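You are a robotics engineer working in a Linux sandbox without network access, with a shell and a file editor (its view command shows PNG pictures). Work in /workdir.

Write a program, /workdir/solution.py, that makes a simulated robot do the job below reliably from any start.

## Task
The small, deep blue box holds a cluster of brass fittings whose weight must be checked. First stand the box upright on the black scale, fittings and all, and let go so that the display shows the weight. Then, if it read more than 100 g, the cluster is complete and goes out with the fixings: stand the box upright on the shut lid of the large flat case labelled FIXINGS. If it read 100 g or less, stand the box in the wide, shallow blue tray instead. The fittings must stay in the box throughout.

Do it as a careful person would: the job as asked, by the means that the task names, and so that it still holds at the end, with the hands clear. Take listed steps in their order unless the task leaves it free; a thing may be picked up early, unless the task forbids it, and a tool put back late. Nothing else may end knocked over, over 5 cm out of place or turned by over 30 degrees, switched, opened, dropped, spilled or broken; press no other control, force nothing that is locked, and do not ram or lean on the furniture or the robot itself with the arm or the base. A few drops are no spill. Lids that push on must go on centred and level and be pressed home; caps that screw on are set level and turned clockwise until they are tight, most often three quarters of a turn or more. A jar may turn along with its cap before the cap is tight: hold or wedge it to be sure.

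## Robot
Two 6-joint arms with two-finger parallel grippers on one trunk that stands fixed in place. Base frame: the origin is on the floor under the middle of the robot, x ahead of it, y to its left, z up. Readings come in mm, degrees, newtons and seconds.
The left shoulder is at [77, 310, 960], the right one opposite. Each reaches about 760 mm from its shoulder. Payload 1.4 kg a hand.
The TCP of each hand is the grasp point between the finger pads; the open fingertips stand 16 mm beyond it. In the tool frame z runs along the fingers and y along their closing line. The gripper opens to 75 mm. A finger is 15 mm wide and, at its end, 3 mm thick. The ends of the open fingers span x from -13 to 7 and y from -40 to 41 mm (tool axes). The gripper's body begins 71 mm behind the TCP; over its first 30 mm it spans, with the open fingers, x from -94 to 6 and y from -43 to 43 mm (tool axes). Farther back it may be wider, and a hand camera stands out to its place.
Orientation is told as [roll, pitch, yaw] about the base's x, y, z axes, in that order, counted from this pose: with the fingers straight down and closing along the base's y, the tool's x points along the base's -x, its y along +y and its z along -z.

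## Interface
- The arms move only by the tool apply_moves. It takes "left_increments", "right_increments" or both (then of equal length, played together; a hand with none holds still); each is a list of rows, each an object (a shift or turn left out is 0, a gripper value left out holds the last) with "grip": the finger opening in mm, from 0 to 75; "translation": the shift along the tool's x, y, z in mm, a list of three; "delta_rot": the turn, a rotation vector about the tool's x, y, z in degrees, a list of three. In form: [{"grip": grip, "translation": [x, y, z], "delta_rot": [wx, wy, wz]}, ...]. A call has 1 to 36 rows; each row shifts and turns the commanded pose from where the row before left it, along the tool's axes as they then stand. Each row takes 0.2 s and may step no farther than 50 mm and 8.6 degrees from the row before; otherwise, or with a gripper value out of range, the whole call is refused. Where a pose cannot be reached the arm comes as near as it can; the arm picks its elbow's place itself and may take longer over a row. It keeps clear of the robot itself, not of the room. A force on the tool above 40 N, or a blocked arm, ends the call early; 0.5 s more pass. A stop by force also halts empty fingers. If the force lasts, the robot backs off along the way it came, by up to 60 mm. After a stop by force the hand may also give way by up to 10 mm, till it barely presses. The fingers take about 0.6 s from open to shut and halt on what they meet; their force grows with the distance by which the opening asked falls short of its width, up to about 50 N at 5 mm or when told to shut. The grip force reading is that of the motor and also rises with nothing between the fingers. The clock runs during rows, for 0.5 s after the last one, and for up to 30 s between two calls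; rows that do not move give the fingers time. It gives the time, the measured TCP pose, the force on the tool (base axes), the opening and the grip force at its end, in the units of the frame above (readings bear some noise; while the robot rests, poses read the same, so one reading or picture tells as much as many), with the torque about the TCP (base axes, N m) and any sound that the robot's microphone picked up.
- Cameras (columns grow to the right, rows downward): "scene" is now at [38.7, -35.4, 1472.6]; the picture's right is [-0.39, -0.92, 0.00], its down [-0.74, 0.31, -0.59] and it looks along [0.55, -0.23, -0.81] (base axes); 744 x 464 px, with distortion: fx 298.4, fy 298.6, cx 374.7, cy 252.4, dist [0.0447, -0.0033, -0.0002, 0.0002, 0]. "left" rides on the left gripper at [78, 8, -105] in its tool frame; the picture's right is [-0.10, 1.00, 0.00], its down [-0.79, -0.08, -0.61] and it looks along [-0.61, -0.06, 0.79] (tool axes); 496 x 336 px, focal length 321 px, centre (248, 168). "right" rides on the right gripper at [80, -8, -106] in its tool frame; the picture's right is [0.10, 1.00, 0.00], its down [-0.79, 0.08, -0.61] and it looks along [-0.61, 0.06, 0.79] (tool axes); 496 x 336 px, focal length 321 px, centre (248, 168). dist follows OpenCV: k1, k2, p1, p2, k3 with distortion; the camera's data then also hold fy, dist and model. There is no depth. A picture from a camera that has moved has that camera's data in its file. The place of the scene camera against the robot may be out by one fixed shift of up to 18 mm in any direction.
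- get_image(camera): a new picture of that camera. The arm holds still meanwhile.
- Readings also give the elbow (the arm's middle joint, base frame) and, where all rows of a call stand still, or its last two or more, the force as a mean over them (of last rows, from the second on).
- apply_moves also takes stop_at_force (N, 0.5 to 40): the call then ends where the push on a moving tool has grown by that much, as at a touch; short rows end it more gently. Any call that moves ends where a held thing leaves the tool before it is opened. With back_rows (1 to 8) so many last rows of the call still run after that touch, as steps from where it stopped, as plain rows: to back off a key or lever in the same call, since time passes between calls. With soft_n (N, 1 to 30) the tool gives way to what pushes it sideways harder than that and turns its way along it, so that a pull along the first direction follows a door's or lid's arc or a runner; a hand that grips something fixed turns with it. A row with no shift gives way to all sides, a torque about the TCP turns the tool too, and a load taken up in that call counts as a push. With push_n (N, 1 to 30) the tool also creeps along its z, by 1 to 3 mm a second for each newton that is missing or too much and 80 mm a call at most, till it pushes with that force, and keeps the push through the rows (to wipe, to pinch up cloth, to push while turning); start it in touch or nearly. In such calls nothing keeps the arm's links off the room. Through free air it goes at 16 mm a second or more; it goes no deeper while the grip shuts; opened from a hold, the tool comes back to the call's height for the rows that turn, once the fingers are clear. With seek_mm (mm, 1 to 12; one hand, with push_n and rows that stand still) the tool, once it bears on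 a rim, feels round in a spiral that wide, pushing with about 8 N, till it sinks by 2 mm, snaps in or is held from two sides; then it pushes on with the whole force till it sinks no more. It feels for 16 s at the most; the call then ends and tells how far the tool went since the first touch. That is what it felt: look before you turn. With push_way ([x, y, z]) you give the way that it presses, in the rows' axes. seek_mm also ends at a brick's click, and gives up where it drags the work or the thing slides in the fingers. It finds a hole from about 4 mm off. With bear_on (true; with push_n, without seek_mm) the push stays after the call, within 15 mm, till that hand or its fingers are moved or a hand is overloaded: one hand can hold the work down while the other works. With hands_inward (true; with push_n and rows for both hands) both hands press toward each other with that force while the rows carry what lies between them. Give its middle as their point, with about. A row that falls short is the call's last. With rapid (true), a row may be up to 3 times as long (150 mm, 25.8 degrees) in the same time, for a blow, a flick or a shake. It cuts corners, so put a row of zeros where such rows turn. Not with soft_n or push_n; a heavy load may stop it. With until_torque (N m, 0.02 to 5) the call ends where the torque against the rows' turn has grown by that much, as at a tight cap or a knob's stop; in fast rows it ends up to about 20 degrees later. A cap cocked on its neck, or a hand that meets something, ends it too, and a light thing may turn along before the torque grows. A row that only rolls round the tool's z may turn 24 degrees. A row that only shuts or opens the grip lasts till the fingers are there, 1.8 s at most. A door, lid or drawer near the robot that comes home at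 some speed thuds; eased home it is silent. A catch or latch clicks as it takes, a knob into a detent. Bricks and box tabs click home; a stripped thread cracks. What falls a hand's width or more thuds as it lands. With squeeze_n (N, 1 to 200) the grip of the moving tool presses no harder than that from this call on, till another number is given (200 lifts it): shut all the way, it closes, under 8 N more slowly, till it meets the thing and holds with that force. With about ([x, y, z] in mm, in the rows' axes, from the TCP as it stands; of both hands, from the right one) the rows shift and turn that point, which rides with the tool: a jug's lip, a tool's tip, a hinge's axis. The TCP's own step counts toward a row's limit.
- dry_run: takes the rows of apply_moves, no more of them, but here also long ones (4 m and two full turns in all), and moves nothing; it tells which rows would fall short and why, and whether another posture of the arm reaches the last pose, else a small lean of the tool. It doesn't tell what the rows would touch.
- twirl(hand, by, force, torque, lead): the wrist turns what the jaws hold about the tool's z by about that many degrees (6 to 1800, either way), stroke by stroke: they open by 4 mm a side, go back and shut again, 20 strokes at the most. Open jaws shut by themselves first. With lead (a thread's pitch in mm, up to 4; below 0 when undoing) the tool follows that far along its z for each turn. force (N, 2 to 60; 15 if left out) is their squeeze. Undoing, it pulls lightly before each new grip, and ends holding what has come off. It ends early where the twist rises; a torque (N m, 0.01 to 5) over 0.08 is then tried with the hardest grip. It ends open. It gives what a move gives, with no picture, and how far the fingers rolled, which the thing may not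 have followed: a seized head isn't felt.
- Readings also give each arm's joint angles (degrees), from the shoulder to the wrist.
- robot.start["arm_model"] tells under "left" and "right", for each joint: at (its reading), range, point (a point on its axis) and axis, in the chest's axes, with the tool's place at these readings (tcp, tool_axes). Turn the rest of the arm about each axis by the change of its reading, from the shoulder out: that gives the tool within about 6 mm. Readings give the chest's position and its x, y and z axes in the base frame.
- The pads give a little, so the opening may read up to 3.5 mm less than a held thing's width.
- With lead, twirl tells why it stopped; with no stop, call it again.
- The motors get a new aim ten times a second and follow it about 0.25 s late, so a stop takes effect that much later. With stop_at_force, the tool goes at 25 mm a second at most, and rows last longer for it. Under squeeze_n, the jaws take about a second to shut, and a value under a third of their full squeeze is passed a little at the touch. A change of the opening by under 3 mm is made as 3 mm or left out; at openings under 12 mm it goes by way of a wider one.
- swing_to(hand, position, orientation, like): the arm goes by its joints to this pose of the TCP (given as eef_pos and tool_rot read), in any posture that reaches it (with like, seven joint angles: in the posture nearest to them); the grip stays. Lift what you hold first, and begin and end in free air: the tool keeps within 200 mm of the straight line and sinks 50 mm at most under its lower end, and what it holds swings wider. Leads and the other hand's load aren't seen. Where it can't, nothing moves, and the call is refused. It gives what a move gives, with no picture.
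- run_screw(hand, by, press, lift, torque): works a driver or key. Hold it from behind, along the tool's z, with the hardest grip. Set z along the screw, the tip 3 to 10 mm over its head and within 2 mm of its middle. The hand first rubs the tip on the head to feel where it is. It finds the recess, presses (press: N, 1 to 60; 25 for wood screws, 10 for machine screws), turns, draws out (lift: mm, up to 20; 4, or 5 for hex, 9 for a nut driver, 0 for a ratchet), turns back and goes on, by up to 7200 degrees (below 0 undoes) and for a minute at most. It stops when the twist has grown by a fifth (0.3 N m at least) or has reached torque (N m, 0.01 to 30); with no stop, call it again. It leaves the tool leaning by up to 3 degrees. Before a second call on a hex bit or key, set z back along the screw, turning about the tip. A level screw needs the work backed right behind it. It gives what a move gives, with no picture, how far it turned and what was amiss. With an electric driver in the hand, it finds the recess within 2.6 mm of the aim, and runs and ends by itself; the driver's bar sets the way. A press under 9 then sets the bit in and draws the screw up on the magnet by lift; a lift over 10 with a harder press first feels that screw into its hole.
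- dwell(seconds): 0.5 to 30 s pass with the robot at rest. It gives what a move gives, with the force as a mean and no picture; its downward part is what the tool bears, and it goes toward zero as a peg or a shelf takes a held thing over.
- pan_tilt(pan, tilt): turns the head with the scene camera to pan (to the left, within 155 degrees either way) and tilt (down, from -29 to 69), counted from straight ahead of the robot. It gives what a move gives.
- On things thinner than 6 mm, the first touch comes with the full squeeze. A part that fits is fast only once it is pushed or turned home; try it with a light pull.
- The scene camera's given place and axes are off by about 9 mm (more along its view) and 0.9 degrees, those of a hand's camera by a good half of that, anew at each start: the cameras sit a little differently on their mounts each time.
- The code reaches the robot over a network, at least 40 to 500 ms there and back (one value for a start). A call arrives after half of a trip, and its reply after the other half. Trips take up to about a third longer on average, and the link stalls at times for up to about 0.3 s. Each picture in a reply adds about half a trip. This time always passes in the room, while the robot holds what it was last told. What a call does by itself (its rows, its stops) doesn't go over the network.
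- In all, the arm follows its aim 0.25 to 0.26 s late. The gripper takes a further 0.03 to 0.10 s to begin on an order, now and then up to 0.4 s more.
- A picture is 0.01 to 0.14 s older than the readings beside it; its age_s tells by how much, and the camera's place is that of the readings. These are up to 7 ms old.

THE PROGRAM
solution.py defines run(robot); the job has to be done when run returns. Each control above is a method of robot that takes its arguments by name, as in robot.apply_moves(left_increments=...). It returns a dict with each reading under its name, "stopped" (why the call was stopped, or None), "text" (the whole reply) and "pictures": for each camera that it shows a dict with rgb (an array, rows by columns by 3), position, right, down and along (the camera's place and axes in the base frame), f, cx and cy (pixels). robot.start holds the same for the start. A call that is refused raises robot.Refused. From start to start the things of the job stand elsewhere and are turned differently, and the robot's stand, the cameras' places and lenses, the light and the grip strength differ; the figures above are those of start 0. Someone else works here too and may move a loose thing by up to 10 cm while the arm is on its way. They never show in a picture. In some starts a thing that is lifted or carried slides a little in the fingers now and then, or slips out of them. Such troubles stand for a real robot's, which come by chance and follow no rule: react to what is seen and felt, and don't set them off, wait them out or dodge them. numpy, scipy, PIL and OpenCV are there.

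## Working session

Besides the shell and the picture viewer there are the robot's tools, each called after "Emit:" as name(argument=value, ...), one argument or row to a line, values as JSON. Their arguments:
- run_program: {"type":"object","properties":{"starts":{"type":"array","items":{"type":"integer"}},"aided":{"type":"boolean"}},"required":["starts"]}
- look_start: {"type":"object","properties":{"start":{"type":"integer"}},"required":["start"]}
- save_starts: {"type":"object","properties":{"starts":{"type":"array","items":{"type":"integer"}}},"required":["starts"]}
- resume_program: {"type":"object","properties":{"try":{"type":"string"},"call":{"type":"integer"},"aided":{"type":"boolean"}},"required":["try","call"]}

Start 0 reads:
time_s: 0.0
left_eef_pos: [266.1, 456.1, 1018.6]
left_tool_rot: [0.7, 0.1, 0.2]
left_contact_force: [-0.1, -0.1, 0.5]
left_ft_torque: [0.0, 0.03, 0.04]
left_grip_width: 74.9
left_grasp_force: 0.1
left_joint angles: [-31.6, 5.2, 0.0, 90.4, 84.2, 90.6, -31.5]
left_elbow: [97.1, 323.0, 1223.0]
right_eef_pos: [306.5, -129.4, 987.9]
right_tool_rot: [0.3, 0.2, 0.1]
right_contact_force: [0.2, 0.4, -1.1]
right_ft_torque: [0.03, 0.04, -0.01]
right_grip_width: 74.9
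right_grasp_force: 0.1
right_joint angles: [30.3, 14.3, 0.0, 86.7, 79.1, 89.7, 30.2]
right_elbow: [132.9, -257.0, 1216.0]
chest position: [-0.0, 0.1, 959.9]
chest axes: [[1.0, 0.0, 0.0], [0.0, 1.0, 0.0], [0.0, 0.0, 1.0]]
head pan, tilt: [-22.7, 53.6]
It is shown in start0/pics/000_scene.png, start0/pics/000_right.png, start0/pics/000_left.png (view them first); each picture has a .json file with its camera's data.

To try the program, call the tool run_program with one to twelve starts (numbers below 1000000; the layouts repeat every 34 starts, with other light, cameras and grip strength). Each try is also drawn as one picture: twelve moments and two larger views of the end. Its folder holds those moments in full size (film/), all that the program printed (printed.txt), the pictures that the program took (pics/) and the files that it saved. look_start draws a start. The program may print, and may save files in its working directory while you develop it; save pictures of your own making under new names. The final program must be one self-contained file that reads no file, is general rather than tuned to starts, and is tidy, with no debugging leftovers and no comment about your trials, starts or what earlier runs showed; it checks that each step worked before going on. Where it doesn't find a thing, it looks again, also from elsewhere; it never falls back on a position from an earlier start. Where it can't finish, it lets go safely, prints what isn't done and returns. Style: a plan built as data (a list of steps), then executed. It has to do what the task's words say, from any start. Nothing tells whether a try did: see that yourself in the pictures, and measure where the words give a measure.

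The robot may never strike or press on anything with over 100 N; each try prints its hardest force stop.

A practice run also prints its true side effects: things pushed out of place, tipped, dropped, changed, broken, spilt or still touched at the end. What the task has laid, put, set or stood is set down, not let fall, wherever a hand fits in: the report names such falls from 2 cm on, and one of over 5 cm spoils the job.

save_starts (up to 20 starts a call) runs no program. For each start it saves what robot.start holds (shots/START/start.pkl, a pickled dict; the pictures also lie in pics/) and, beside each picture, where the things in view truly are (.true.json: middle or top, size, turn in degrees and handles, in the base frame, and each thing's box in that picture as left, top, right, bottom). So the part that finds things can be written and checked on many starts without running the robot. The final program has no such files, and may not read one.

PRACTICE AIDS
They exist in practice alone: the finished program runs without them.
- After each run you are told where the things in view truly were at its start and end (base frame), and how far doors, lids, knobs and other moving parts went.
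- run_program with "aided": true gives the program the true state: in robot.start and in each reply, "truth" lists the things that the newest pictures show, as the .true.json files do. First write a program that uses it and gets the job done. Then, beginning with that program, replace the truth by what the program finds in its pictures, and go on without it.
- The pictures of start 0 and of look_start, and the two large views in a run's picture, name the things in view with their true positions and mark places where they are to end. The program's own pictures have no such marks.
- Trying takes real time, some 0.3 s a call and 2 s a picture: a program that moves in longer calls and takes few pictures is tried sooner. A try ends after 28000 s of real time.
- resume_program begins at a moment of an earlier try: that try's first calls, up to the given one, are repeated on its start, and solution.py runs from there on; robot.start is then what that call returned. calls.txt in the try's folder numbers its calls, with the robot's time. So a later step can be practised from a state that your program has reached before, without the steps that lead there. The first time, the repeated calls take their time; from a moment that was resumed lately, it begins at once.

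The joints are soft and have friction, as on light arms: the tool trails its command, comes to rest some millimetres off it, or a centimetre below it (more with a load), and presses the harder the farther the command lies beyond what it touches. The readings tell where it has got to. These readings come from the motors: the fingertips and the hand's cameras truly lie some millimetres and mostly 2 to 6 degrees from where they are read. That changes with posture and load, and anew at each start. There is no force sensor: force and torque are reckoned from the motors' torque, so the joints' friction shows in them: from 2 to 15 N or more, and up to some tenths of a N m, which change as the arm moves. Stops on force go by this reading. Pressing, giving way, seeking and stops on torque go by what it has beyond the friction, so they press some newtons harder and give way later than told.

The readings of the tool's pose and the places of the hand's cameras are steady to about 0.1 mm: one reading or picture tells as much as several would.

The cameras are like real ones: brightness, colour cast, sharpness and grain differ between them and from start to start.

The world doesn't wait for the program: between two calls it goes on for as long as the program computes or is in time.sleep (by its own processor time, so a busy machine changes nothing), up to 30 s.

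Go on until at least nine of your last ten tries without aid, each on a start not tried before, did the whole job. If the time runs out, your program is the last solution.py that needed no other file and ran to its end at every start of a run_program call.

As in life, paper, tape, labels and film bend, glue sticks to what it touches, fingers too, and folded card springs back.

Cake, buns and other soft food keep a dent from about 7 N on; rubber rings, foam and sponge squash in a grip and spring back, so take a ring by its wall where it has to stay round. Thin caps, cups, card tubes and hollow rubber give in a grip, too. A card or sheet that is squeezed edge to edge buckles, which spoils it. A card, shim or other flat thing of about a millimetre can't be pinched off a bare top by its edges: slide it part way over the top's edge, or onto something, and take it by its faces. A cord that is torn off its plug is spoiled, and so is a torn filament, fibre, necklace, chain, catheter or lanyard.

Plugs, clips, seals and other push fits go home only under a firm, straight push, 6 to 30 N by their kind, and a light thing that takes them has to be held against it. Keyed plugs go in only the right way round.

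```bash
cd /workdir; ls -laR . | head -50; cat start0/pics/*.json; nproc; free -g; python3 -c "import cv2,scipy,numpy;print(cv2.__version__,scipy.__version__,numpy.__version__)"; pip list 2>/dev/null
```

```text
.:
total 16
drwxr-xr-x  4 agent agent 4096 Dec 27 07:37 .
drwxr-xr-x 22 root  root  4096 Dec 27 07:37 ..
drwxr-xr-x  2 agent agent 4096 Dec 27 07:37 pics
drwxr-xr-x  3 agent agent 4096 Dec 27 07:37 start0

./pics:
total 8
drwxr-xr-x 2 agent agent 4096 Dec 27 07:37 .
drwxr-xr-x 4 agent agent 4096 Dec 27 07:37 ..

./start0:
total 12
drwxr-xr-x 3 agent agent 4096 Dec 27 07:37 .
drwxr-xr-x 4 agent agent 4096 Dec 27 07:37 ..
drwxr-xr-x 2 agent agent 4096 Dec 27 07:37 pics

./start0/pics:
total 1028
drwxr-xr-x 2 agent agent   4096 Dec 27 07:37 .
drwxr-xr-x 3 agent agent   4096 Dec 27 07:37 ..
-rw-r--r-- 1 agent agent    195 Jan  1  1970 000_left.json
-rw-r--r-- 1 agent agent 210000 Jan  1  1970 000_left.png
-rw-r--r-- 1 agent agent    194 Jan  1  1970 000_right.json
-rw-r--r-- 1 agent agent 254068 Jan  1  1970 000_right.png
-rw-r--r-- 1 agent agent    275 Jan  1  1970 000_scene.json
-rw-r--r-- 1 agent agent 560807 Jan  1  1970 000_scene.png
{"position": [188.2, 462.3, 1122.2], "right": [0.0945, 0.9954, 0.0117], "down": [0.7886, -0.082, 0.6095], "along": [0.6077, -0.0484, -0.7926], "f": 320.9, "cx": 248.0, "cy": 168.0, "age_s": 0.02}{"position": [227.8, -138.3, 1094.2], "right": [-0.1003, 0.995, 0.005], "down": [0.7888, 0.0765, 0.6099], "along": [0.6065, 0.065, -0.7924], "f": 320.9, "cx": 248.0, "cy": 168.0, "age_s": 0.036}{"position": [38.7, -35.4, 1472.6], "right": [-0.3853, -0.9228, 0.0], "down": [-0.7431, 0.3103, -0.5929], "along": [0.5471, -0.2285, -0.8053], "f": 298.4, "cx": 374.7, "cy": 252.4, "fy": 298.6, "dist": [0.0447, -0.0033, -0.0002, 0.0002, 0], "model":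 "radial", "age_s": 0.022}2
               total        used        free      shared  buff/cache   available
Mem:               3           0           3           0           0           3
Swap:              0           0           0
4.12.0 1.16.1 2.3.5
```

View /workdir/start0/pics/000_scene.png

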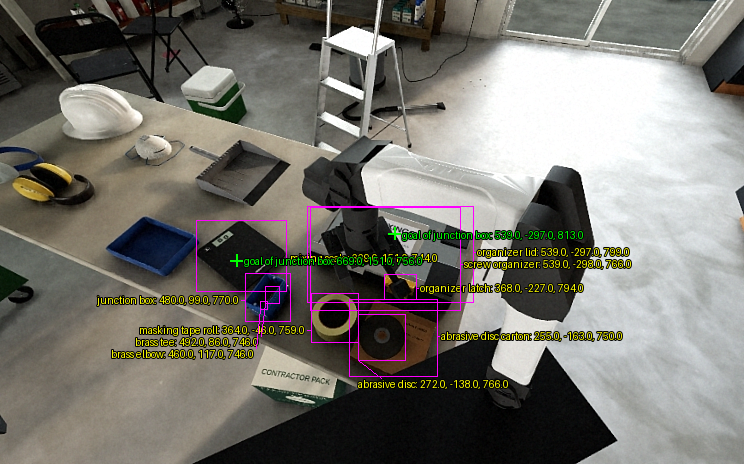

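View /workdir/start0/pics/000_right.png

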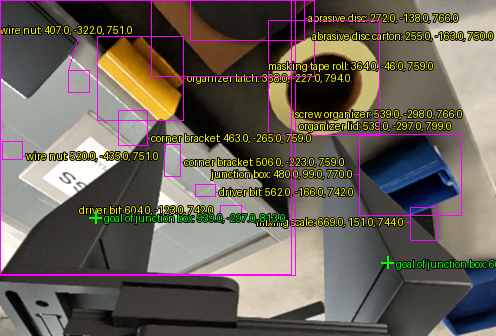

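View /workdir/start0/pics/000_left.png

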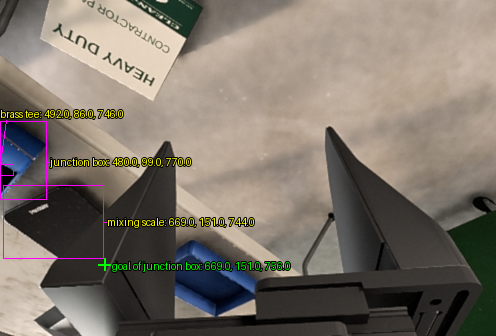

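Emit:
save_starts(
  starts=[0,1,2,3,4,5,6,7,8,9,10,11,12,13,14,15,16,17,18,19],
)

```text
shots/0: start.pkl, pics/000_scene.true.json, pics/000_right.true.json, pics/000_left.true.json
shots/1: start.pkl, pics/000_scene.true.json, pics/000_right.true.json, pics/000_left.true.json
shots/2: start.pkl, pics/000_scene.true.json, pics/000_right.true.json, pics/000_left.true.json
shots/3: start.pkl, pics/000_scene.true.json, pics/000_right.true.json, pics/000_left.true.json
shots/4: start.pkl, pics/000_scene.true.json, pics/000_right.true.json, pics/000_left.true.json
shots/5: start.pkl, pics/000_scene.true.json, pics/000_right.true.json, pics/000_left.true.json
shots/6: start.pkl, pics/000_scene.true.json, pics/000_right.true.json, pics/000_left.true.json
shots/7: start.pkl, pics/000_scene.true.json, pics/000_right.true.json, pics/000_left.true.json
shots/8: start.pkl, pics/000_scene.true.json, pics/000_right.true.json, pics/000_left.true.json
shots/9: start.pkl, pics/000_scene.true.json, pics/000_right.true.json, pics/000_left.true.json
shots/10: start.pkl, pics/000_scene.true.json, pics/000_right.true.json, pics/000_left.true.json
shots/11: start.pkl, pics/000_scene.true.json, pics/000_right.true.json, pics/000_left.true.json
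shots/12: start.pkl, pics/000_scene.true.json, pics/000_right.true.json, pics/000_left.true.json
shots/13: start.pkl, pics/000_scene.true.json, pics/000_right.true.json, pics/000_left.true.json
shots/14: start.pkl, pics/000_scene.true.json, pics/000_right.true.json, pics/000_left.true.json
shots/15: start.pkl, pics/000_scene.true.json, pics/000_right.true.json, pics/000_left.true.json
shots/16: start.pkl, pics/000_scene.true.json, pics/000_right.true.json, pics/000_left.true.json
shots/17: start.pkl, pics/000_scene.true.json, pics/000_right.true.json, pics/000_left.true.json
shots/18: start.pkl, pics/000_scene.true.json, pics/000_right.true.json, pics/000_left.true.json
shots/19: start.pkl, pics/000_scene.true.json, pics/000_right.true.json, pics/000_left.true.json
```

Emit:
look_start(
  start=1,
)

```text
time_s: 0.0
left_eef_pos: [321.3, 230.2, 963.5]
left_tool_rot: [0.3, -0.1, -0.1]
left_contact_force: [-0.3, -0.1, -0.4]
left_ft_torque: [0.05, -0.04, -0.01]
left_grip_width: 75.0
left_grasp_force: 0.0
left_joint angles: [13.1, 9.0, 0.0, 98.6, 72.3, 90.3, 13.0]
left_elbow: [119.9, 286.2, 1221.0]
right_eef_pos: [320.5, -91.1, 963.6]
right_tool_rot: [-0.1, -0.1, 0.3]
right_contact_force: [0.0, 0.2, -0.9]
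right_ft_torque: [0.0, 0.01, 0.0]
right_grip_width: 75.0
right_grasp_force: 0.2
right_joint angles: [34.6, 21.6, 0.0, 82.5, 75.9, 90.2, 34.3]
right_elbow: [157.0, -233.0, 1205.1]
chest position: [-0.0, 0.2, 960.0]
chest axes: [[1.0, 0.0, 0.0], [0.0, 1.0, 0.0], [0.0, 0.0, 1.0]]
head pan, tilt: [-7.5, 60.0]
pictures: runs/002_start1/pics/000_scene.png, runs/002_start1/pics/000_right.png, runs/002_start1/pics/000_left.png
```

Emit:
save_starts(
  starts=[20,21,22,23,24,25,26,27,28,29,30,31,32,33,34,35,36,37,38,39],
)

```text
shots/20: start.pkl, pics/000_scene.true.json, pics/000_right.true.json, pics/000_left.true.json
shots/21: start.pkl, pics/000_scene.true.json, pics/000_right.true.json, pics/000_left.true.json
shots/22: start.pkl, pics/000_scene.true.json, pics/000_right.true.json, pics/000_left.true.json
shots/23: start.pkl, pics/000_scene.true.json, pics/000_right.true.json, pics/000_left.true.json
shots/24: start.pkl, pics/000_scene.true.json, pics/000_right.true.json, pics/000_left.true.json
shots/25: start.pkl, pics/000_scene.true.json, pics/000_right.true.json, pics/000_left.true.json
shots/26: start.pkl, pics/000_scene.true.json, pics/000_right.true.json, pics/000_left.true.json
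shots/27: start.pkl, pics/000_scene.true.json, pics/000_right.true.json, pics/000_left.true.json
shots/28: start.pkl, pics/000_scene.true.json, pics/000_right.true.json, pics/000_left.true.json
shots/29: start.pkl, pics/000_scene.true.json, pics/000_right.true.json, pics/000_left.true.json
shots/30: start.pkl, pics/000_scene.true.json, pics/000_right.true.json, pics/000_left.true.json
shots/31: start.pkl, pics/000_scene.true.json, pics/000_right.true.json, pics/000_left.true.json
shots/32: start.pkl, pics/000_scene.true.json, pics/000_right.true.json, pics/000_left.true.json
shots/33: start.pkl, pics/000_scene.true.json, pics/000_right.true.json, pics/000_left.true.json
shots/34: start.pkl, pics/000_scene.true.json, pics/000_right.true.json, pics/000_left.true.json
shots/35: start.pkl, pics/000_scene.true.json, pics/000_right.true.json, pics/000_left.true.json
shots/36: start.pkl, pics/000_scene.true.json, pics/000_right.true.json, pics/000_left.true.json
shots/37: start.pkl, pics/000_scene.true.json, pics/000_right.true.json, pics/000_left.true.json
shots/38: start.pkl, pics/000_scene.true.json, pics/000_right.true.json, pics/000_left.true.json
shots/39: start.pkl, pics/000_scene.true.json, pics/000_right.true.json, pics/000_left.true.json
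```

```bash
cd /workdir; ls -R shots/0; cat shots/0/pics/000_scene.true.json; python3 -c "
import pickle
d=pickle.load(open('shots/0/start.pkl','rb'))
for k,v in d.items():
    if k=='pictures':
        for c,p in v.items(): print(c,{a:(b if a!='rgb' else b.shape) for a,b in p.items()})
    else: print(repr(k),repr(v))
"
```

```text
shots/0:
pics
start.pkl

shots/0/pics:
000_left.json
000_left.png
000_left.true.json
000_right.json
000_right.png
000_right.true.json
000_scene.json
000_scene.png
000_scene.true.json
{"time_s": 0.0, "things": [{"name": "junction box", "centre": [480.0, 99.0, 770.0], "size": [95.0, 58.0, 70.0], "yaw": 135.0, "tilt": 0, "foot_top_z": [735.0, 805.0], "box": [245, 273, 290, 321]}, {"name": "mixing scale", "centre": [669.0, 151.0, 744.0], "size": [170.0, 220.0, 18.0], "yaw": 120.0, "tilt": 0, "foot_top_z": [735.0, 753.0], "box": [196, 220, 286, 291]}, {"name": "organizer lid", "centre": [539.0, -297.0, 799.0], "handles": [[465.0, -126.0, 804.0]], "moves": "turns", "axis": [0.71, 0.71, 0.0], "pivot": [658.0, -417.0, 799.0], "now": -0.0, "shut_open": [0.0, 110.0], "box": [307, 206, 473, 302]}, {"name": "abrasive disc", "centre": [272.0, -138.0, 766.0], "size": [114.0, 114.0, 3.0], "yaw": 135.0, "tilt": 0, "foot_top_z": [765.0, 768.0], "box": [358, 314, 405, 360]}, {"name": "organizer latch", "centre": [368.0, -227.0, 794.0], "handles": [[360.0, -218.0, 776.0]], "moves": "turns", "axis": [0.71, 0.71, 0.0], "pivot": [376.0, -235.0, 813.0], "now": -0.0, "shut_open": [0.0, 70.0], "box": [384, 274, 416, 299]}, {"name": "abrasive disc carton", "centre": [255.0, -163.0, 750.0], "size": [170.0, 160.0, 30.0], "yaw": -135.0, "tilt": 0, "foot_top_z": [735.0, 765.0], "box": [349, 299, 437, 376]}, {"name": "masking tape roll", "centre": [364.0, -46.0, 759.0],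 "size": [114.0, 114.0, 48.0], "yaw": 135.0, "tilt": 0, "foot_top_z": [735.0, 783.0], "box": [311, 293, 358, 342]}, {"name": "corner bracket", "centre": [463.0, -265.0, 759.0], "size": [40.0, 30.0, 40.0], "yaw": 149.0, "tilt": 0, "foot_top_z": [739.0, 779.0]}, {"name": "wire nut", "centre": [407.0, -322.0, 751.0], "size": [16.0, 16.0, 25.0], "yaw": -177.0, "tilt": 0, "foot_top_z": [739.0, 764.0]}, {"name": "corner bracket", "centre": [506.0, -223.0, 759.0], "size": [40.0, 30.0, 40.0], "yaw": 164.0, "tilt": 0, "foot_top_z": [739.0, 779.0]}, {"name": "driver bit", "centre": [562.0, -166.0, 742.0], "size": [51.0, 8.0, 7.0], "yaw": 135.0, "tilt": 0, "foot_top_z": [739.0, 746.0]}, {"name": "brass tee", "centre": [492.0, 86.0, 746.0], "size": [52.0, 33.0, 14.0], "yaw": 135.0, "tilt": 0, "foot_top_z": [739.0, 753.0], "box": [265, 286, 279, 303]}, {"name": "screw organizer", "centre": [539.0, -298.0, 766.0], "size": [420.0, 336.0, 62.0], "yaw": -135.0, "tilt": 0, "foot_top_z": [735.0, 797.0], "box": [310, 207, 460, 310]}, {"name": "brass elbow", "centre": [460.0, 117.0, 746.0], "size": [35.0, 35.0, 14.0], "yaw": 135.0, "tilt": 0, "foot_top_z": [739.0, 753.0], "box": [260, 301, 267, 309]}, {"name": "driver bit", "centre": [604.0, -123.0, 742.0], "size": [51.0, 8.0, 7.0], "yaw": 135.0, "tilt": 0, "foot_top_z": [739.0, 746.0]}, {"name": "wire nut", "centre": [520.0, -435.0, 751.0], "size": [16.0, 16.0, 25.0], "yaw": 140.0, "tilt": 0, "foot_top_z": [739.0, 764.0]}]}'stopped' None
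'text' 'time_s: 0.0\nleft_eef_pos: [266.1, 456.1, 1018.6]\nleft_tool_rot: [0.7, 0.1, 0.2]\nleft_contact_force: [-0.1, -0.1, 0.5]\nleft_ft_torque: [0.0, 0.03, 0.04]\nleft_grip_width: 74.9\nleft_grasp_force: 0.1\nleft_joint angles: [-31.6, 5.2, 0.0, 90.4, 84.2, 90.6, -31.5]\nleft_elbow: [97.1, 323.0, 1223.0]\nright_eef_pos: [306.5, -129.4, 987.9]\nright_tool_rot: [0.3, 0.2, 0.1]\nright_contact_force: [0.2, 0.4, -1.1]\nright_ft_torque: [0.03, 0.04, -0.01]\nright_grip_width: 74.9\nright_grasp_force: 0.1\nright_joint angles: [30.3, 14.3, 0.0, 86.7, 79.1, 89.7, 30.2]\nright_elbow: [132.9, -257.0, 1216.0]\nchest position: [-0.0, 0.1, 959.9]\nchest axes: [[1.0, 0.0, 0.0], [0.0, 1.0, 0.0], [0.0, 0.0, 1.0]]\nhead pan, tilt: [-22.7, 53.6]'
'time_s' 0.0
'left_eef_pos' [266.1, 456.1, 1018.6]
'left_tool_rot' [0.7, 0.1, 0.2]
'left_contact_force' [-0.1, -0.1, 0.5]
'left_ft_torque' [0.0, 0.03, 0.04]
'left_grip_width' 74.9
'left_grasp_force' 0.1
'left_joint angles' [-31.6, 5.2, 0.0, 90.4, 84.2, 90.6, -31.5]
'left_elbow' [97.1, 323.0, 1223.0]
'right_eef_pos' [306.5, -129.4, 987.9]
'right_tool_rot' [0.3, 0.2, 0.1]
'right_contact_force' [0.2, 0.4, -1.1]
'right_ft_torque' [0.03, 0.04, -0.01]
'right_grip_width' 74.9
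'right_grasp_force' 0.1
'right_joint angles' [30.3, 14.3, 0.0, 86.7, 79.1, 89.7, 30.2]
'right_elbow' [132.9, -257.0, 1216.0]
'chest position' [-0.0, 0.1, 959.9]
'chest axes' [[1.0, 0.0, 0.0], [0.0, 1.0, 0.0], [0.0, 0.0, 1.0]]
'head pan, tilt' [-22.7, 53.6]
scene {'position': array([  38.7,  -35.4, 1472.6]), 'right': array([-0.3853, -0.9228,  0.    ]), 'down': array([-0.7431,  0.3103, -0.5929]), 'along': array([ 0.5471, -0.2285, -0.8053]), 'f': 298.4, 'cx': 374.7, 'cy': 252.4, 'fy': 298.6, 'dist': array([ 0.0447, -0.0033, -0.0002,  0.0002,  0.    ]), 'model': 'radial', 'age_s': 0.022, 'rgb': (464, 744, 3)}
right {'position': array([ 227.8, -138.3, 1094.2]), 'right': array([-0.1003,  0.995 ,  0.005 ]), 'down': array([0.7888, 0.0765, 0.6099]), 'along': array([ 0.6065,  0.065 , -0.7924]), 'f': 320.9, 'cx': 248.0, 'cy': 168.0, 'age_s': 0.036, 'rgb': (336, 496, 3)}
left {'position': array([ 188.2,  462.3, 1122.2]), 'right': array([0.0945, 0.9954, 0.0117]), 'down': array([ 0.7886, -0.082 ,  0.6095]), 'along': array([ 0.6077, -0.0484, -0.7926]), 'f': 320.9, 'cx': 248.0, 'cy': 168.0, 'age_s': 0.02, 'rgb': (336, 496, 3)}
'arm_model' {'left': {'at': [-31.63, 5.2, 0.0, 90.36, 84.17, 90.63, -31.48], 'range': [[-148.0, 173.0], [-88.0, 118.0], [0.0, 0.0], [2.0, 175.0], [-88.0, 88.0], [2.0, 178.0], [-118.0, 118.0]], 'point': [[60.0, 300.0, -40.9], [77.0, 310.5, 0.0], [77.0, 310.5, 0.0], [97.4, 323.0, 262.9], [310.0, 454.0, 298.9], [343.9, 474.9, 225.1], [310.2, 454.6, 189.6]], 'axis': [[0.0, 0.0, -1.0], [-0.5244, 0.8515, 0.0], [0.0, 0.0, 0.0], [-0.5244, 0.8515, 0.0], [-0.5244, 0.8515, 0.0], [0.8514, 0.5244, 0.0047], [0.0017, -0.0118, 0.9999]], 'slides': [False, False, False, False, False, False, False], 'tcp': [266.0, 456.0, 58.7], 'tool_axes': [[-1.0, -0.0026, 0.0017], [-0.0026, 0.9999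, 0.0118], [-0.0017, 0.0118, -0.9999]]}, 'right': {'at': [30.3, 14.27, 0.0, 86.66, 79.07, 89.69, 30.16], 'range': [[-148.0, 173.0], [-88.0, 118.0], [0.0, 0.0], [2.0, 175.0], [-88.0, 88.0], [2.0, 178.0], [-118.0, 118.0]], 'point': [[60.0, -300.0, -40.9], [77.3, -289.9, 0.0], [77.3, -289.9, 0.0], [133.5, -257.0, 255.9], [351.0, -129.9, 268.3], [385.1, -110.0, 194.3], [350.9, -129.8, 159.0]], 'axis': [[0.0, 0.0, 1.0], [-0.5046, 0.8634, 0.0], [0.0, 0.0, 0.0], [-0.5046, 0.8634, 0.0], [-0.5046, 0.8634, 0.0], [-0.8634, -0.5046, 0.0], [-0.0027, 0.0047, -1.0]], 'slides': [False, False, False, False, False, False, False], 'tcp': [306.5, -129.3, 28.1], 'tool_axes': [[-1.0, -0.0024, 0.0027], [-0.0024, 1.0, 0.0047], [-0.0027, 0.0047, -1.0]]}}
```

View /workdir/runs/002_start1/pics/000_scene.png

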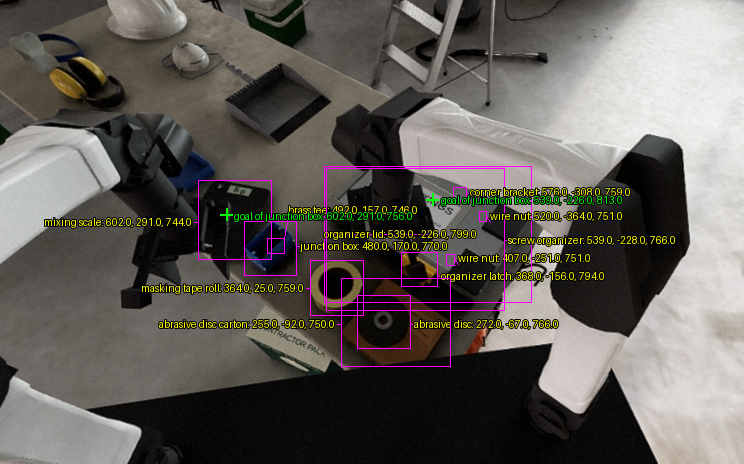

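```bash
cd /workdir; cat > tab.py <<'E'
import json,pickle,glob
for s in range(40):
    d=pickle.load(open(f'shots/{s}/start.pkl','rb'))
    T={}
    for c in ('scene','left','right'):
        for t in json.load(open(f'shots/{s}/pics/000_{c}.true.json'))['things']:
            T.setdefault(t['name'],t)
    def f(n):
        t=T.get(n)
        return '-' if not t else f"{[int(x) for x in t['centre']]} {t.get('yaw')}"
    print(s,'box',f('junction box'),'scale',f('mixing scale'),'org',f('screw organizer'),'head',d['head pan, tilt'],'L',d['left_eef_pos'],'R',d['right_eef_pos'],[k for k in T if k not in ('junction box','mixing scale','screw organizer','organizer lid','abrasive disc','organizer latch','abrasive disc carton','masking tape roll','corner bracket','wire nut','driver bit','brass tee','brass elbow')])
E
python3 tab.py
cat > sheet.py <<'E'
import cv2,sys,numpy as np
def sheet(files,out,cols=2,scale=1.0):
    ims=[]
    for f in files:
        im=cv2.imread(f)
        if scale!=1: im=cv2.resize(im,None,fx=scale,fy=scale,interpolation=cv2.INTER_CUBIC if scale>1 else cv2.INTER_AREA)
        cv2.putText(im,f[-40:],(4,14),0,0.45,(0,255,255),1)
        ims.append(im)
    h=max(i.shape[0] for i in ims);w=max(i.shape[1] for i in ims)
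    rows=(len(ims)+cols-1)//cols
    S=np.zeros((rows*h,cols*w,3),np.uint8)
    for k,i in enumerate(ims):
        S[k//cols*h:k//cols*h+i.shape[0],k%cols*w:k%cols*w+i.shape[1]]=i
    cv2.imwrite(out,S)
if __name__=='__main__':
    sheet(sys.argv[4:],sys.argv[1],int(sys.argv[2]),float(sys.argv[3]))
E
mkdir -p v; python3 sheet.py v/a.png 2 1 shots/{2,3,4,5,6,7}/pics/000_scene.png;  python3 sheet.py v/b.png 2 1 shots/{8,9,10,11,12,13}/pics/000_scene.png
```

```text
0 box [480, 99, 770] 135.0 scale [669, 151, 744] 120.0 org [539, -298, 766] -135.0 head [-22.7, 53.6] L [266.1, 456.1, 1018.6] R [306.5, -129.4, 987.9] []
1 box [480, 170, 770] 135.0 scale [602, 291, 744] 70.0 org [539, -228, 766] -135.0 head [-7.5, 60.0] L [321.3, 230.2, 963.5] R [320.5, -91.1, 963.6] []
2 box [480, 99, 770] 135.0 scale [702, 152, 744] -132.0 org [539, -298, 766] -135.0 head [-9.5, 46.9] L [352.3, 180.7, 964.2] R [347.9, -186.5, 963.4] ['mixing scale tare button']
3 box [516, 135, 770] 135.0 scale [665, 224, 744] -149.0 org [574, -263, 766] -135.0 head [-23.3, 45.8] L [253.3, 473.9, 961.7] R [317.4, -104.3, 963.5] ['mixing scale tare button']
4 box [551, 170, 770] 135.0 scale [703, 246, 744] -131.0 org - head [5.1, 52.1] L [245.0, 482.3, 962.2] R [262.8, -69.9, 1011.9] []
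5 box [551, 99, 770] 135.0 scale [676, 197, 744] 38.0 org [609, -298, 766] -135.0 head [-7.1, 61.1] L [263.1, 462.9, 961.7] R [351.3, -179.8, 963.1] []
6 box [516, 135, 770] 135.0 scale [682, 233, 744] 43.0 org [574, -263, 766] -135.0 head [-15.9, 46.6] L [295.0, 154.9, 992.2] R [316.8, -102.7, 964.0] []
7 box [516, 135, 770] 135.0 scale [684, 202, 744] 36.0 org [574, -263, 766] -135.0 head [-3.8, 53.9] L [351.7, 181.2, 963.9] R [305.3, -132.9, 995.5] []
8 box [516, 135, 770] 135.0 scale [655, 252, 744] 132.0 org [574, -263, 766] -135.0 head [11.5, 66.1] L [250.0, 476.8, 961.3] R [321.8, -87.5, 963.8] []
9 box [551, 99, 770] 135.0 scale [687, 196, 744] -51.0 org [609, -298, 766] -135.0 head [-5.6, 59.6] L [302.8, 136.5, 963.7] R [315.5, -104.4, 963.4] ['mixing scale tare button']
10 box [480, 170, 770] 135.0 scale [619, 272, 744] 139.0 org [539, -228, 766] -135.0 head [15.8, 66.7] L [239.8, 487.1, 962.3] R [268.3, -64.5, 990.7] []
11 box [551, 170, 770] 135.0 scale [677, 277, 744] -38.0 org [609, -228, 766] -135.0 head [5.6, 46.9] L [372.7, 215.9, 963.7] R [323.6, -84.8, 963.7] ['mixing scale tare button']
12 box [516, 135, 770] 135.0 scale [675, 200, 744] 50.0 org [574, -263, 766] -135.0 head [-3.9, 56.3] L [257.2, 470.8, 1009.6] R [318.1, -96.4, 963.6] []
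13 box [516, 135, 770] 135.0 scale [649, 216, 744] -122.0 org [574, -263, 766] -135.0 head [-18.9, 51.1] L [336.7, 205.0, 963.4] R [308.9, -125.9, 963.8] ['mixing scale tare button']
14 box [516, 135, 770] 135.0 scale [687, 206, 744] -130.0 org [574, -263, 766] -135.0 head [8.0, 53.5] L [255.9, 472.5, 1013.5] R [315.9, -99.3, 963.5] []
15 box [480, 170, 770] 135.0 scale [626, 259, 744] -52.0 org [539, -228, 766] -135.0 head [7.3, 60.6] L [328.7, 215.2, 962.5] R [260.2, -77.9, 984.4] ['mixing scale tare button']
16 box [586, 135, 770] 135.0 scale [754, 218, 744] 32.0 org - head [-21.2, 55.5] L [254.8, 471.8, 985.1] R [258.2, -85.1, 1003.2] []
17 box [586, 135, 770] 135.0 scale [721, 276, 744] -136.0 org - head [-4.0, 47.5] L [296.7, 153.6, 983.6] R [264.8, -78.1, 1022.0] ['mixing scale tare button']
18 box [480, 99, 770] 135.0 scale [617, 199, 744] 61.0 org [539, -298, 766] -135.0 head [-9.9, 54.6] L [351.5, 182.8, 964.1] R [348.4, -182.1, 963.2] []
19 box [516, 64, 770] 135.0 scale [682, 127, 744] 63.0 org [574, -334, 766] -135.0 head [-8.8, 57.0] L [312.8, 114.9, 964.2] R [306.0, -129.2, 963.1] []
20 box [480, 99, 770] 135.0 scale [621, 175, 744] 134.0 org [539, -298, 766] -135.0 head [-10.0, 55.9] L [305.3, 131.6, 964.0] R [302.5, -140.8, 963.7] []
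21 box [480, 99, 770] 135.0 scale [646, 184, 744] -37.0 org [539, -298, 766] -135.0 head [5.7, 57.3] L [305.2, 133.7, 963.6] R [302.0, -139.0, 963.1] ['mixing scale tare button']
22 box [551, 99, 770] 135.0 scale [675, 165, 744] -136.0 org [609, -298, 766] -135.0 head [-12.2, 55.5] L [265.5, 459.4, 961.9] R [306.6, -129.0, 963.7] []
23 box [480, 99, 770] 135.0 scale [649, 225, 744] 52.0 org [539, -298, 766] -135.0 head [4.8, 58.8] L [260.6, 467.1, 961.5] R [295.2, -154.3, 989.5] []
24 box [480, 170, 770] 135.0 scale [682, 216, 744] 27.0 org [539, -228, 766] -135.0 head [-20.2, 53.5] L [246.5, 480.4, 961.9] R [312.7, -111.9, 963.7] []
25 box [480, 170, 770] 135.0 scale [646, 238, 744] 135.0 org [539, -228, 766] -135.0 head [7.1, 55.5] L [243.7, 483.2, 984.4] R [264.8, -66.7, 963.5] []
26 box [516, 205, 770] 135.0 scale [677, 248, 744] -131.0 org [574, -192, 766] -135.0 head [-1.9, 49.9] L [321.9, 231.6, 963.3] R [321.2, -93.4, 963.7] ['mixing scale tare button']
27 box [480, 99, 770] 135.0 scale [688, 148, 744] 33.0 org [539, -298, 766] -135.0 head [-16.2, 45.8] L [302.3, 136.7, 963.6] R [254.9, -99.0, 1019.8] []
28 box [551, 99, 770] 135.0 scale [728, 192, 744] 46.0 org [609, -298, 766] -135.0 head [-7.4, 56.1] L [302.4, 141.6, 997.6] R [313.4, -115.0, 963.5] []
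29 box [480, 170, 770] 135.0 scale [680, 217, 744] 137.0 org [539, -228, 766] -135.0 head [11.5, 67.8] L [246.7, 481.0, 997.8] R [264.2, -65.0, 963.8] []
30 box [480, 99, 770] 135.0 scale [675, 169, 744] 56.0 org [539, -298, 766] -135.0 head [5.3, 60.5] L [300.7, 140.3, 1000.5] R [308.3, -124.5, 1005.6] []
31 box [516, 64, 770] 135.0 scale [640, 159, 744] 28.0 org [574, -334, 766] -135.0 head [-7.3, 52.3] L [272.2, 450.1, 962.2] R [308.5, -125.4, 963.5] []
32 box [516, 135, 770] 135.0 scale [668, 218, 744] -125.0 org [574, -263, 766] -135.0 head [-15.4, 54.1] L [254.0, 473.4, 961.2] R [303.7, -138.0, 963.9] []
33 box [516, 135, 770] 135.0 scale [705, 196, 744] -42.0 org [574, -263, 766] -135.0 head [-12.5, 61.7] L [347.9, 184.3, 963.4] R [306.5, -130.9, 964.2] ['mixing scale tare button']
34 box [480, 99, 770] 135.0 scale [669, 151, 744] 120.0 org [539, -298, 766] -135.0 head [-3.0, 58.3] L [307.8, 124.6, 964.1] R [311.9, -115.3, 963.6] []
35 box [480, 170, 770] 135.0 scale [602, 291, 744] 70.0 org [539, -228, 766] -135.0 head [6.4, 64.6] L [321.6, 229.6, 1008.3] R [267.6, -54.4, 963.2] []
36 box [480, 99, 770] 135.0 scale [702, 152, 744] -132.0 org [539, -298, 766] -135.0 head [-0.6, 59.2] L [264.9, 457.4, 962.7] R [345.3, -191.2, 963.5] []
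37 box [516, 135, 770] 135.0 scale [665, 224, 744] -149.0 org [574, -263, 766] -135.0 head [-12.6, 59.9] L [289.6, 169.6, 997.8] R [321.9, -89.5, 963.4] ['mixing scale tare button']
38 box [551, 170, 770] 135.0 scale [703, 246, 744] -131.0 org [609, -228, 766] -135.0 head [-14.7, 63.5] L [278.9, 185.7, 1029.8] R [258.8, -88.6, 990.6] ['mixing scale tare button']
39 box [551, 99, 770] 135.0 scale [676, 197, 744] 38.0 org [609, -298, 766] -135.0 head [-20.8, 50.9] L [352.6, 175.8, 964.1] R [313.5, -111.9, 963.8] []
```

View /workdir/v/a.png

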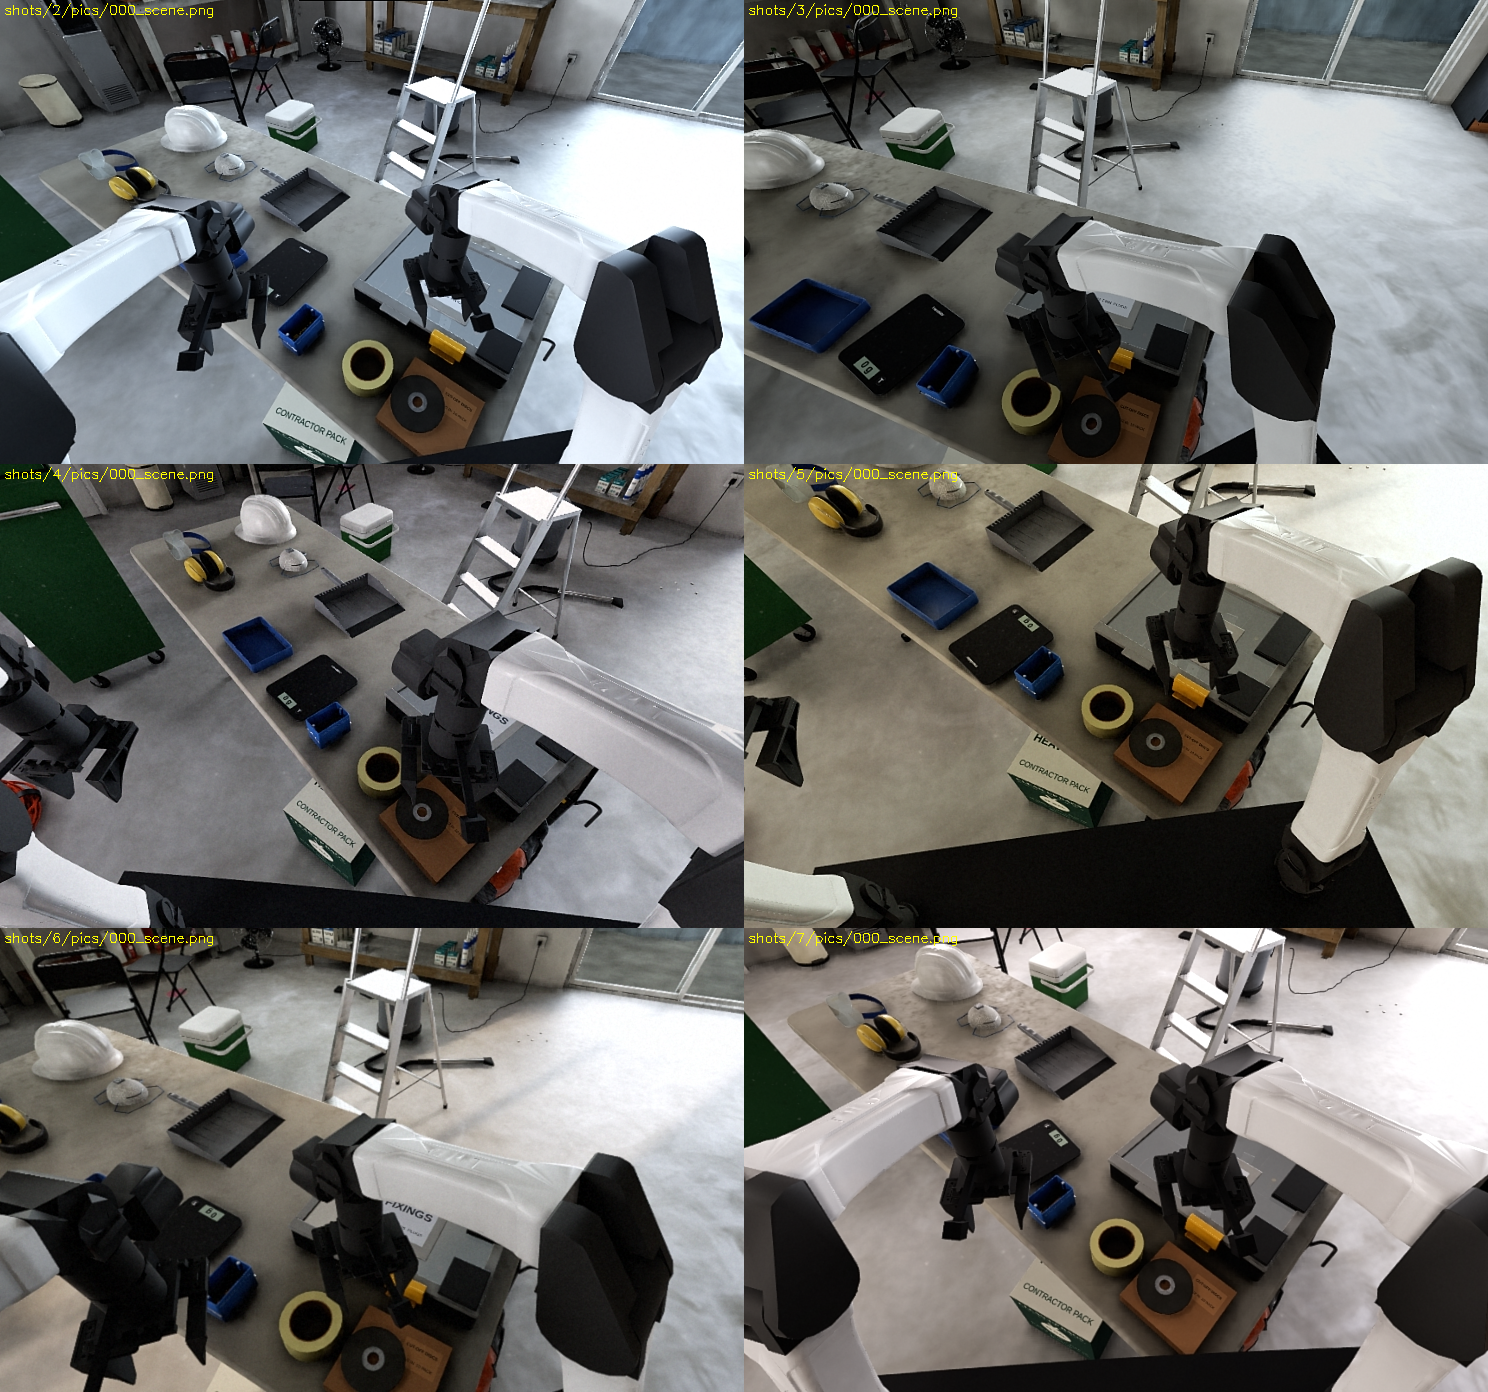

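```bash
cd /workdir; python3 - <<'E'
import cv2,json,numpy as np
ims=[]
for s in (0,3,4,5,8,10,12,14,22,23,25,29):
    im=cv2.imread(f'shots/{s}/pics/000_scene.png')
    T={t['name']:t for t in json.load(open(f'shots/{s}/pics/000_scene.true.json'))['things']}
    b=T['mixing scale']['box']
    cx,cy=(b[0]+b[2])//2,(b[1]+b[3])//2
    c=cv2.getRectSubPix(im,(220,160),(cx-25,cy))
    c=cv2.resize(c,None,fx=2.2,fy=2.2,interpolation=cv2.INTER_CUBIC)
    cv2.putText(c,str(s),(4,14),0,0.5,(0,255,255),1)
    ims.append(c)
cv2.imwrite('v/a.png',np.vstack([np.hstack(ims[i:i+3]) for i in range(0,12,3)]))
names={}
for s in range(40):
    for c in ('scene','left','right'):
        for t in json.load(open(f'shots/{s}/pics/000_{c}.true.json'))['things']:
            names.setdefault(t['name'],[]).append((s,t))
for n,v in names.items(): print(n,len(v),v[0][1])
for s in range(34):
    print(s,[(t['name'],t['centre'],t['size']) for t in json.load(open(f'shots/{s}/pics/000_scene.true.json'))['things'] if 'brass' in t['name']])
E
```

```text
junction box 120 {'name': 'junction box', 'centre': [480.0, 99.0, 770.0], 'size': [95.0, 58.0, 70.0], 'yaw': 135.0, 'tilt': 0, 'foot_top_z': [735.0, 805.0], 'box': [245, 273, 290, 321]}
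mixing scale 120 {'name': 'mixing scale', 'centre': [669.0, 151.0, 744.0], 'size': [170.0, 220.0, 18.0], 'yaw': 120.0, 'tilt': 0, 'foot_top_z': [735.0, 753.0], 'box': [196, 220, 286, 291]}
organizer lid 120 {'name': 'organizer lid', 'centre': [539.0, -297.0, 799.0], 'handles': [[465.0, -126.0, 804.0]], 'moves': 'turns', 'axis': [0.71, 0.71, 0.0], 'pivot': [658.0, -417.0, 799.0], 'now': -0.0, 'shut_open': [0.0, 110.0], 'box': [307, 206, 473, 302]}
abrasive disc 120 {'name': 'abrasive disc', 'centre': [272.0, -138.0, 766.0], 'size': [114.0, 114.0, 3.0], 'yaw': 135.0, 'tilt': 0, 'foot_top_z': [765.0, 768.0], 'box': [358, 314, 405, 360]}
organizer latch 120 {'name': 'organizer latch', 'centre': [368.0, -227.0, 794.0], 'handles': [[360.0, -218.0, 776.0]], 'moves': 'turns', 'axis': [0.71, 0.71, 0.0], 'pivot': [376.0, -235.0, 813.0], 'now': -0.0, 'shut_open': [0.0, 70.0], 'box': [384, 274, 416, 299]}
abrasive disc carton 120 {'name': 'abrasive disc carton', 'centre': [255.0, -163.0, 750.0], 'size': [170.0, 160.0, 30.0], 'yaw': -135.0, 'tilt': 0, 'foot_top_z': [735.0, 765.0], 'box': [349, 299, 437, 376]}
masking tape roll 120 {'name': 'masking tape roll', 'centre': [364.0, -46.0, 759.0], 'size': [114.0, 114.0, 48.0], 'yaw': 135.0, 'tilt': 0, 'foot_top_z': [735.0, 783.0], 'box': [311, 293, 358, 342]}
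corner bracket 219 {'name': 'corner bracket', 'centre': [463.0, -265.0, 759.0], 'size': [40.0, 30.0, 40.0], 'yaw': 149.0, 'tilt': 0, 'foot_top_z': [739.0, 779.0]}
wire nut 186 {'name': 'wire nut', 'centre': [407.0, -322.0, 751.0], 'size': [16.0, 16.0, 25.0], 'yaw': -177.0, 'tilt': 0, 'foot_top_z': [739.0, 764.0]}
driver bit 156 {'name': 'driver bit', 'centre': [562.0, -166.0, 742.0], 'size': [51.0, 8.0, 7.0], 'yaw': 135.0, 'tilt': 0, 'foot_top_z': [739.0, 746.0]}
brass tee 111 {'name': 'brass tee', 'centre': [492.0, 86.0, 746.0], 'size': [52.0, 33.0, 14.0], 'yaw': 135.0, 'tilt': 0, 'foot_top_z': [739.0, 753.0], 'box': [265, 286, 279, 303]}
screw organizer 111 {'name': 'screw organizer', 'centre': [539.0, -298.0, 766.0], 'size': [420.0, 336.0, 62.0], 'yaw': -135.0, 'tilt': 0, 'foot_top_z': [735.0, 797.0], 'box': [310, 207, 460, 310]}
brass elbow 69 {'name': 'brass elbow', 'centre': [460.0, 117.0, 746.0], 'size': [35.0, 35.0, 14.0], 'yaw': 135.0, 'tilt': 0, 'foot_top_z': [739.0, 753.0], 'box': [260, 301, 267, 309]}
mixing scale tare button 36 {'name': 'mixing scale tare button', 'centre': [602.0, 169.0, 754.0], 'handles': [[602.0, 169.0, 755.0]], 'moves': 'slides', 'axis': [0.0, 0.0, -1.0], 'now': -0.0, 'shut_open': [0.0, 2.0], 'box': [274, 294, 281, 300]}
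0 [('brass tee', [492.0, 86.0, 746.0], [52.0, 33.0, 14.0]), ('brass elbow', [460.0, 117.0, 746.0], [35.0, 35.0, 14.0])]
1 [('brass tee', [492.0, 157.0, 746.0], [52.0, 33.0, 14.0])]
2 [('brass elbow', [460.0, 117.0, 746.0], [35.0, 35.0, 14.0]), ('brass tee', [492.0, 86.0, 746.0], [52.0, 33.0, 14.0])]
3 [('brass tee', [527.0, 121.0, 746.0], [52.0, 33.0, 14.0]), ('brass elbow', [495.0, 152.0, 746.0], [35.0, 35.0, 14.0])]
4 []
5 [('brass tee', [562.0, 86.0, 746.0], [52.0, 33.0, 14.0])]
6 [('brass elbow', [495.0, 152.0, 746.0], [35.0, 35.0, 14.0]), ('brass tee', [527.0, 121.0, 746.0], [52.0, 33.0, 14.0])]
7 [('brass elbow', [495.0, 152.0, 746.0], [35.0, 35.0, 14.0]), ('brass tee', [527.0, 121.0, 746.0], [52.0, 33.0, 14.0])]
8 [('brass tee', [527.0, 121.0, 746.0], [52.0, 33.0, 14.0])]
9 [('brass tee', [562.0, 86.0, 746.0], [52.0, 33.0, 14.0])]
10 [('brass tee', [492.0, 157.0, 746.0], [52.0, 33.0, 14.0]), ('brass elbow', [460.0, 187.0, 746.0], [35.0, 35.0, 14.0])]
11 [('brass tee', [562.0, 157.0, 746.0], [52.0, 33.0, 14.0])]
12 [('brass tee', [527.0, 121.0, 746.0], [52.0, 33.0, 14.0])]
13 [('brass tee', [527.0, 121.0, 746.0], [52.0, 33.0, 14.0])]
14 [('brass tee', [527.0, 121.0, 746.0], [52.0, 33.0, 14.0]), ('brass elbow', [495.0, 152.0, 746.0], [35.0, 35.0, 14.0])]
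15 [('brass elbow', [460.0, 187.0, 746.0], [35.0, 35.0, 14.0]), ('brass tee', [492.0, 157.0, 746.0], [52.0, 33.0, 14.0])]
16 []
17 []
18 [('brass elbow', [460.0, 117.0, 746.0], [35.0, 35.0, 14.0]), ('brass tee', [492.0, 86.0, 746.0], [52.0, 33.0, 14.0])]
19 [('brass elbow', [495.0, 81.0, 746.0], [35.0, 35.0, 14.0]), ('brass tee', [527.0, 51.0, 746.0], [52.0, 33.0, 14.0])]
20 [('brass elbow', [460.0, 117.0, 746.0], [35.0, 35.0, 14.0]), ('brass tee', [492.0, 86.0, 746.0], [52.0, 33.0, 14.0])]
21 [('brass elbow', [460.0, 117.0, 746.0], [35.0, 35.0, 14.0]), ('brass tee', [492.0, 86.0, 746.0], [52.0, 33.0, 14.0])]
22 [('brass tee', [562.0, 86.0, 746.0], [52.0, 33.0, 14.0])]
23 [('brass tee', [492.0, 86.0, 746.0], [52.0, 33.0, 14.0]), ('brass elbow', [460.0, 117.0, 746.0], [35.0, 35.0, 14.0])]
24 [('brass tee', [492.0, 157.0, 746.0], [52.0, 33.0, 14.0]), ('brass elbow', [460.0, 187.0, 746.0], [35.0, 35.0, 14.0])]
25 [('brass tee', [492.0, 157.0, 746.0], [52.0, 33.0, 14.0]), ('brass elbow', [460.0, 187.0, 746.0], [35.0, 35.0, 14.0])]
26 [('brass tee', [527.0, 192.0, 746.0], [52.0, 33.0, 14.0])]
27 [('brass elbow', [460.0, 117.0, 746.0], [35.0, 35.0, 14.0]), ('brass tee', [492.0, 86.0, 746.0], [52.0, 33.0, 14.0])]
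28 [('brass tee', [562.0, 86.0, 746.0], [52.0, 33.0, 14.0])]
29 [('brass tee', [492.0, 157.0, 746.0], [52.0, 33.0, 14.0])]
30 [('brass elbow', [460.0, 117.0, 746.0], [35.0, 35.0, 14.0]), ('brass tee', [492.0, 86.0, 746.0], [52.0, 33.0, 14.0])]
31 [('brass tee', [527.0, 51.0, 746.0], [52.0, 33.0, 14.0]), ('brass elbow', [495.0, 81.0, 746.0], [35.0, 35.0, 14.0])]
32 [('brass tee', [527.0, 121.0, 746.0], [52.0, 33.0, 14.0])]
33 [('brass elbow', [495.0, 152.0, 746.0], [35.0, 35.0, 14.0]), ('brass tee', [527.0, 121.0, 746.0], [52.0, 33.0, 14.0])]
```

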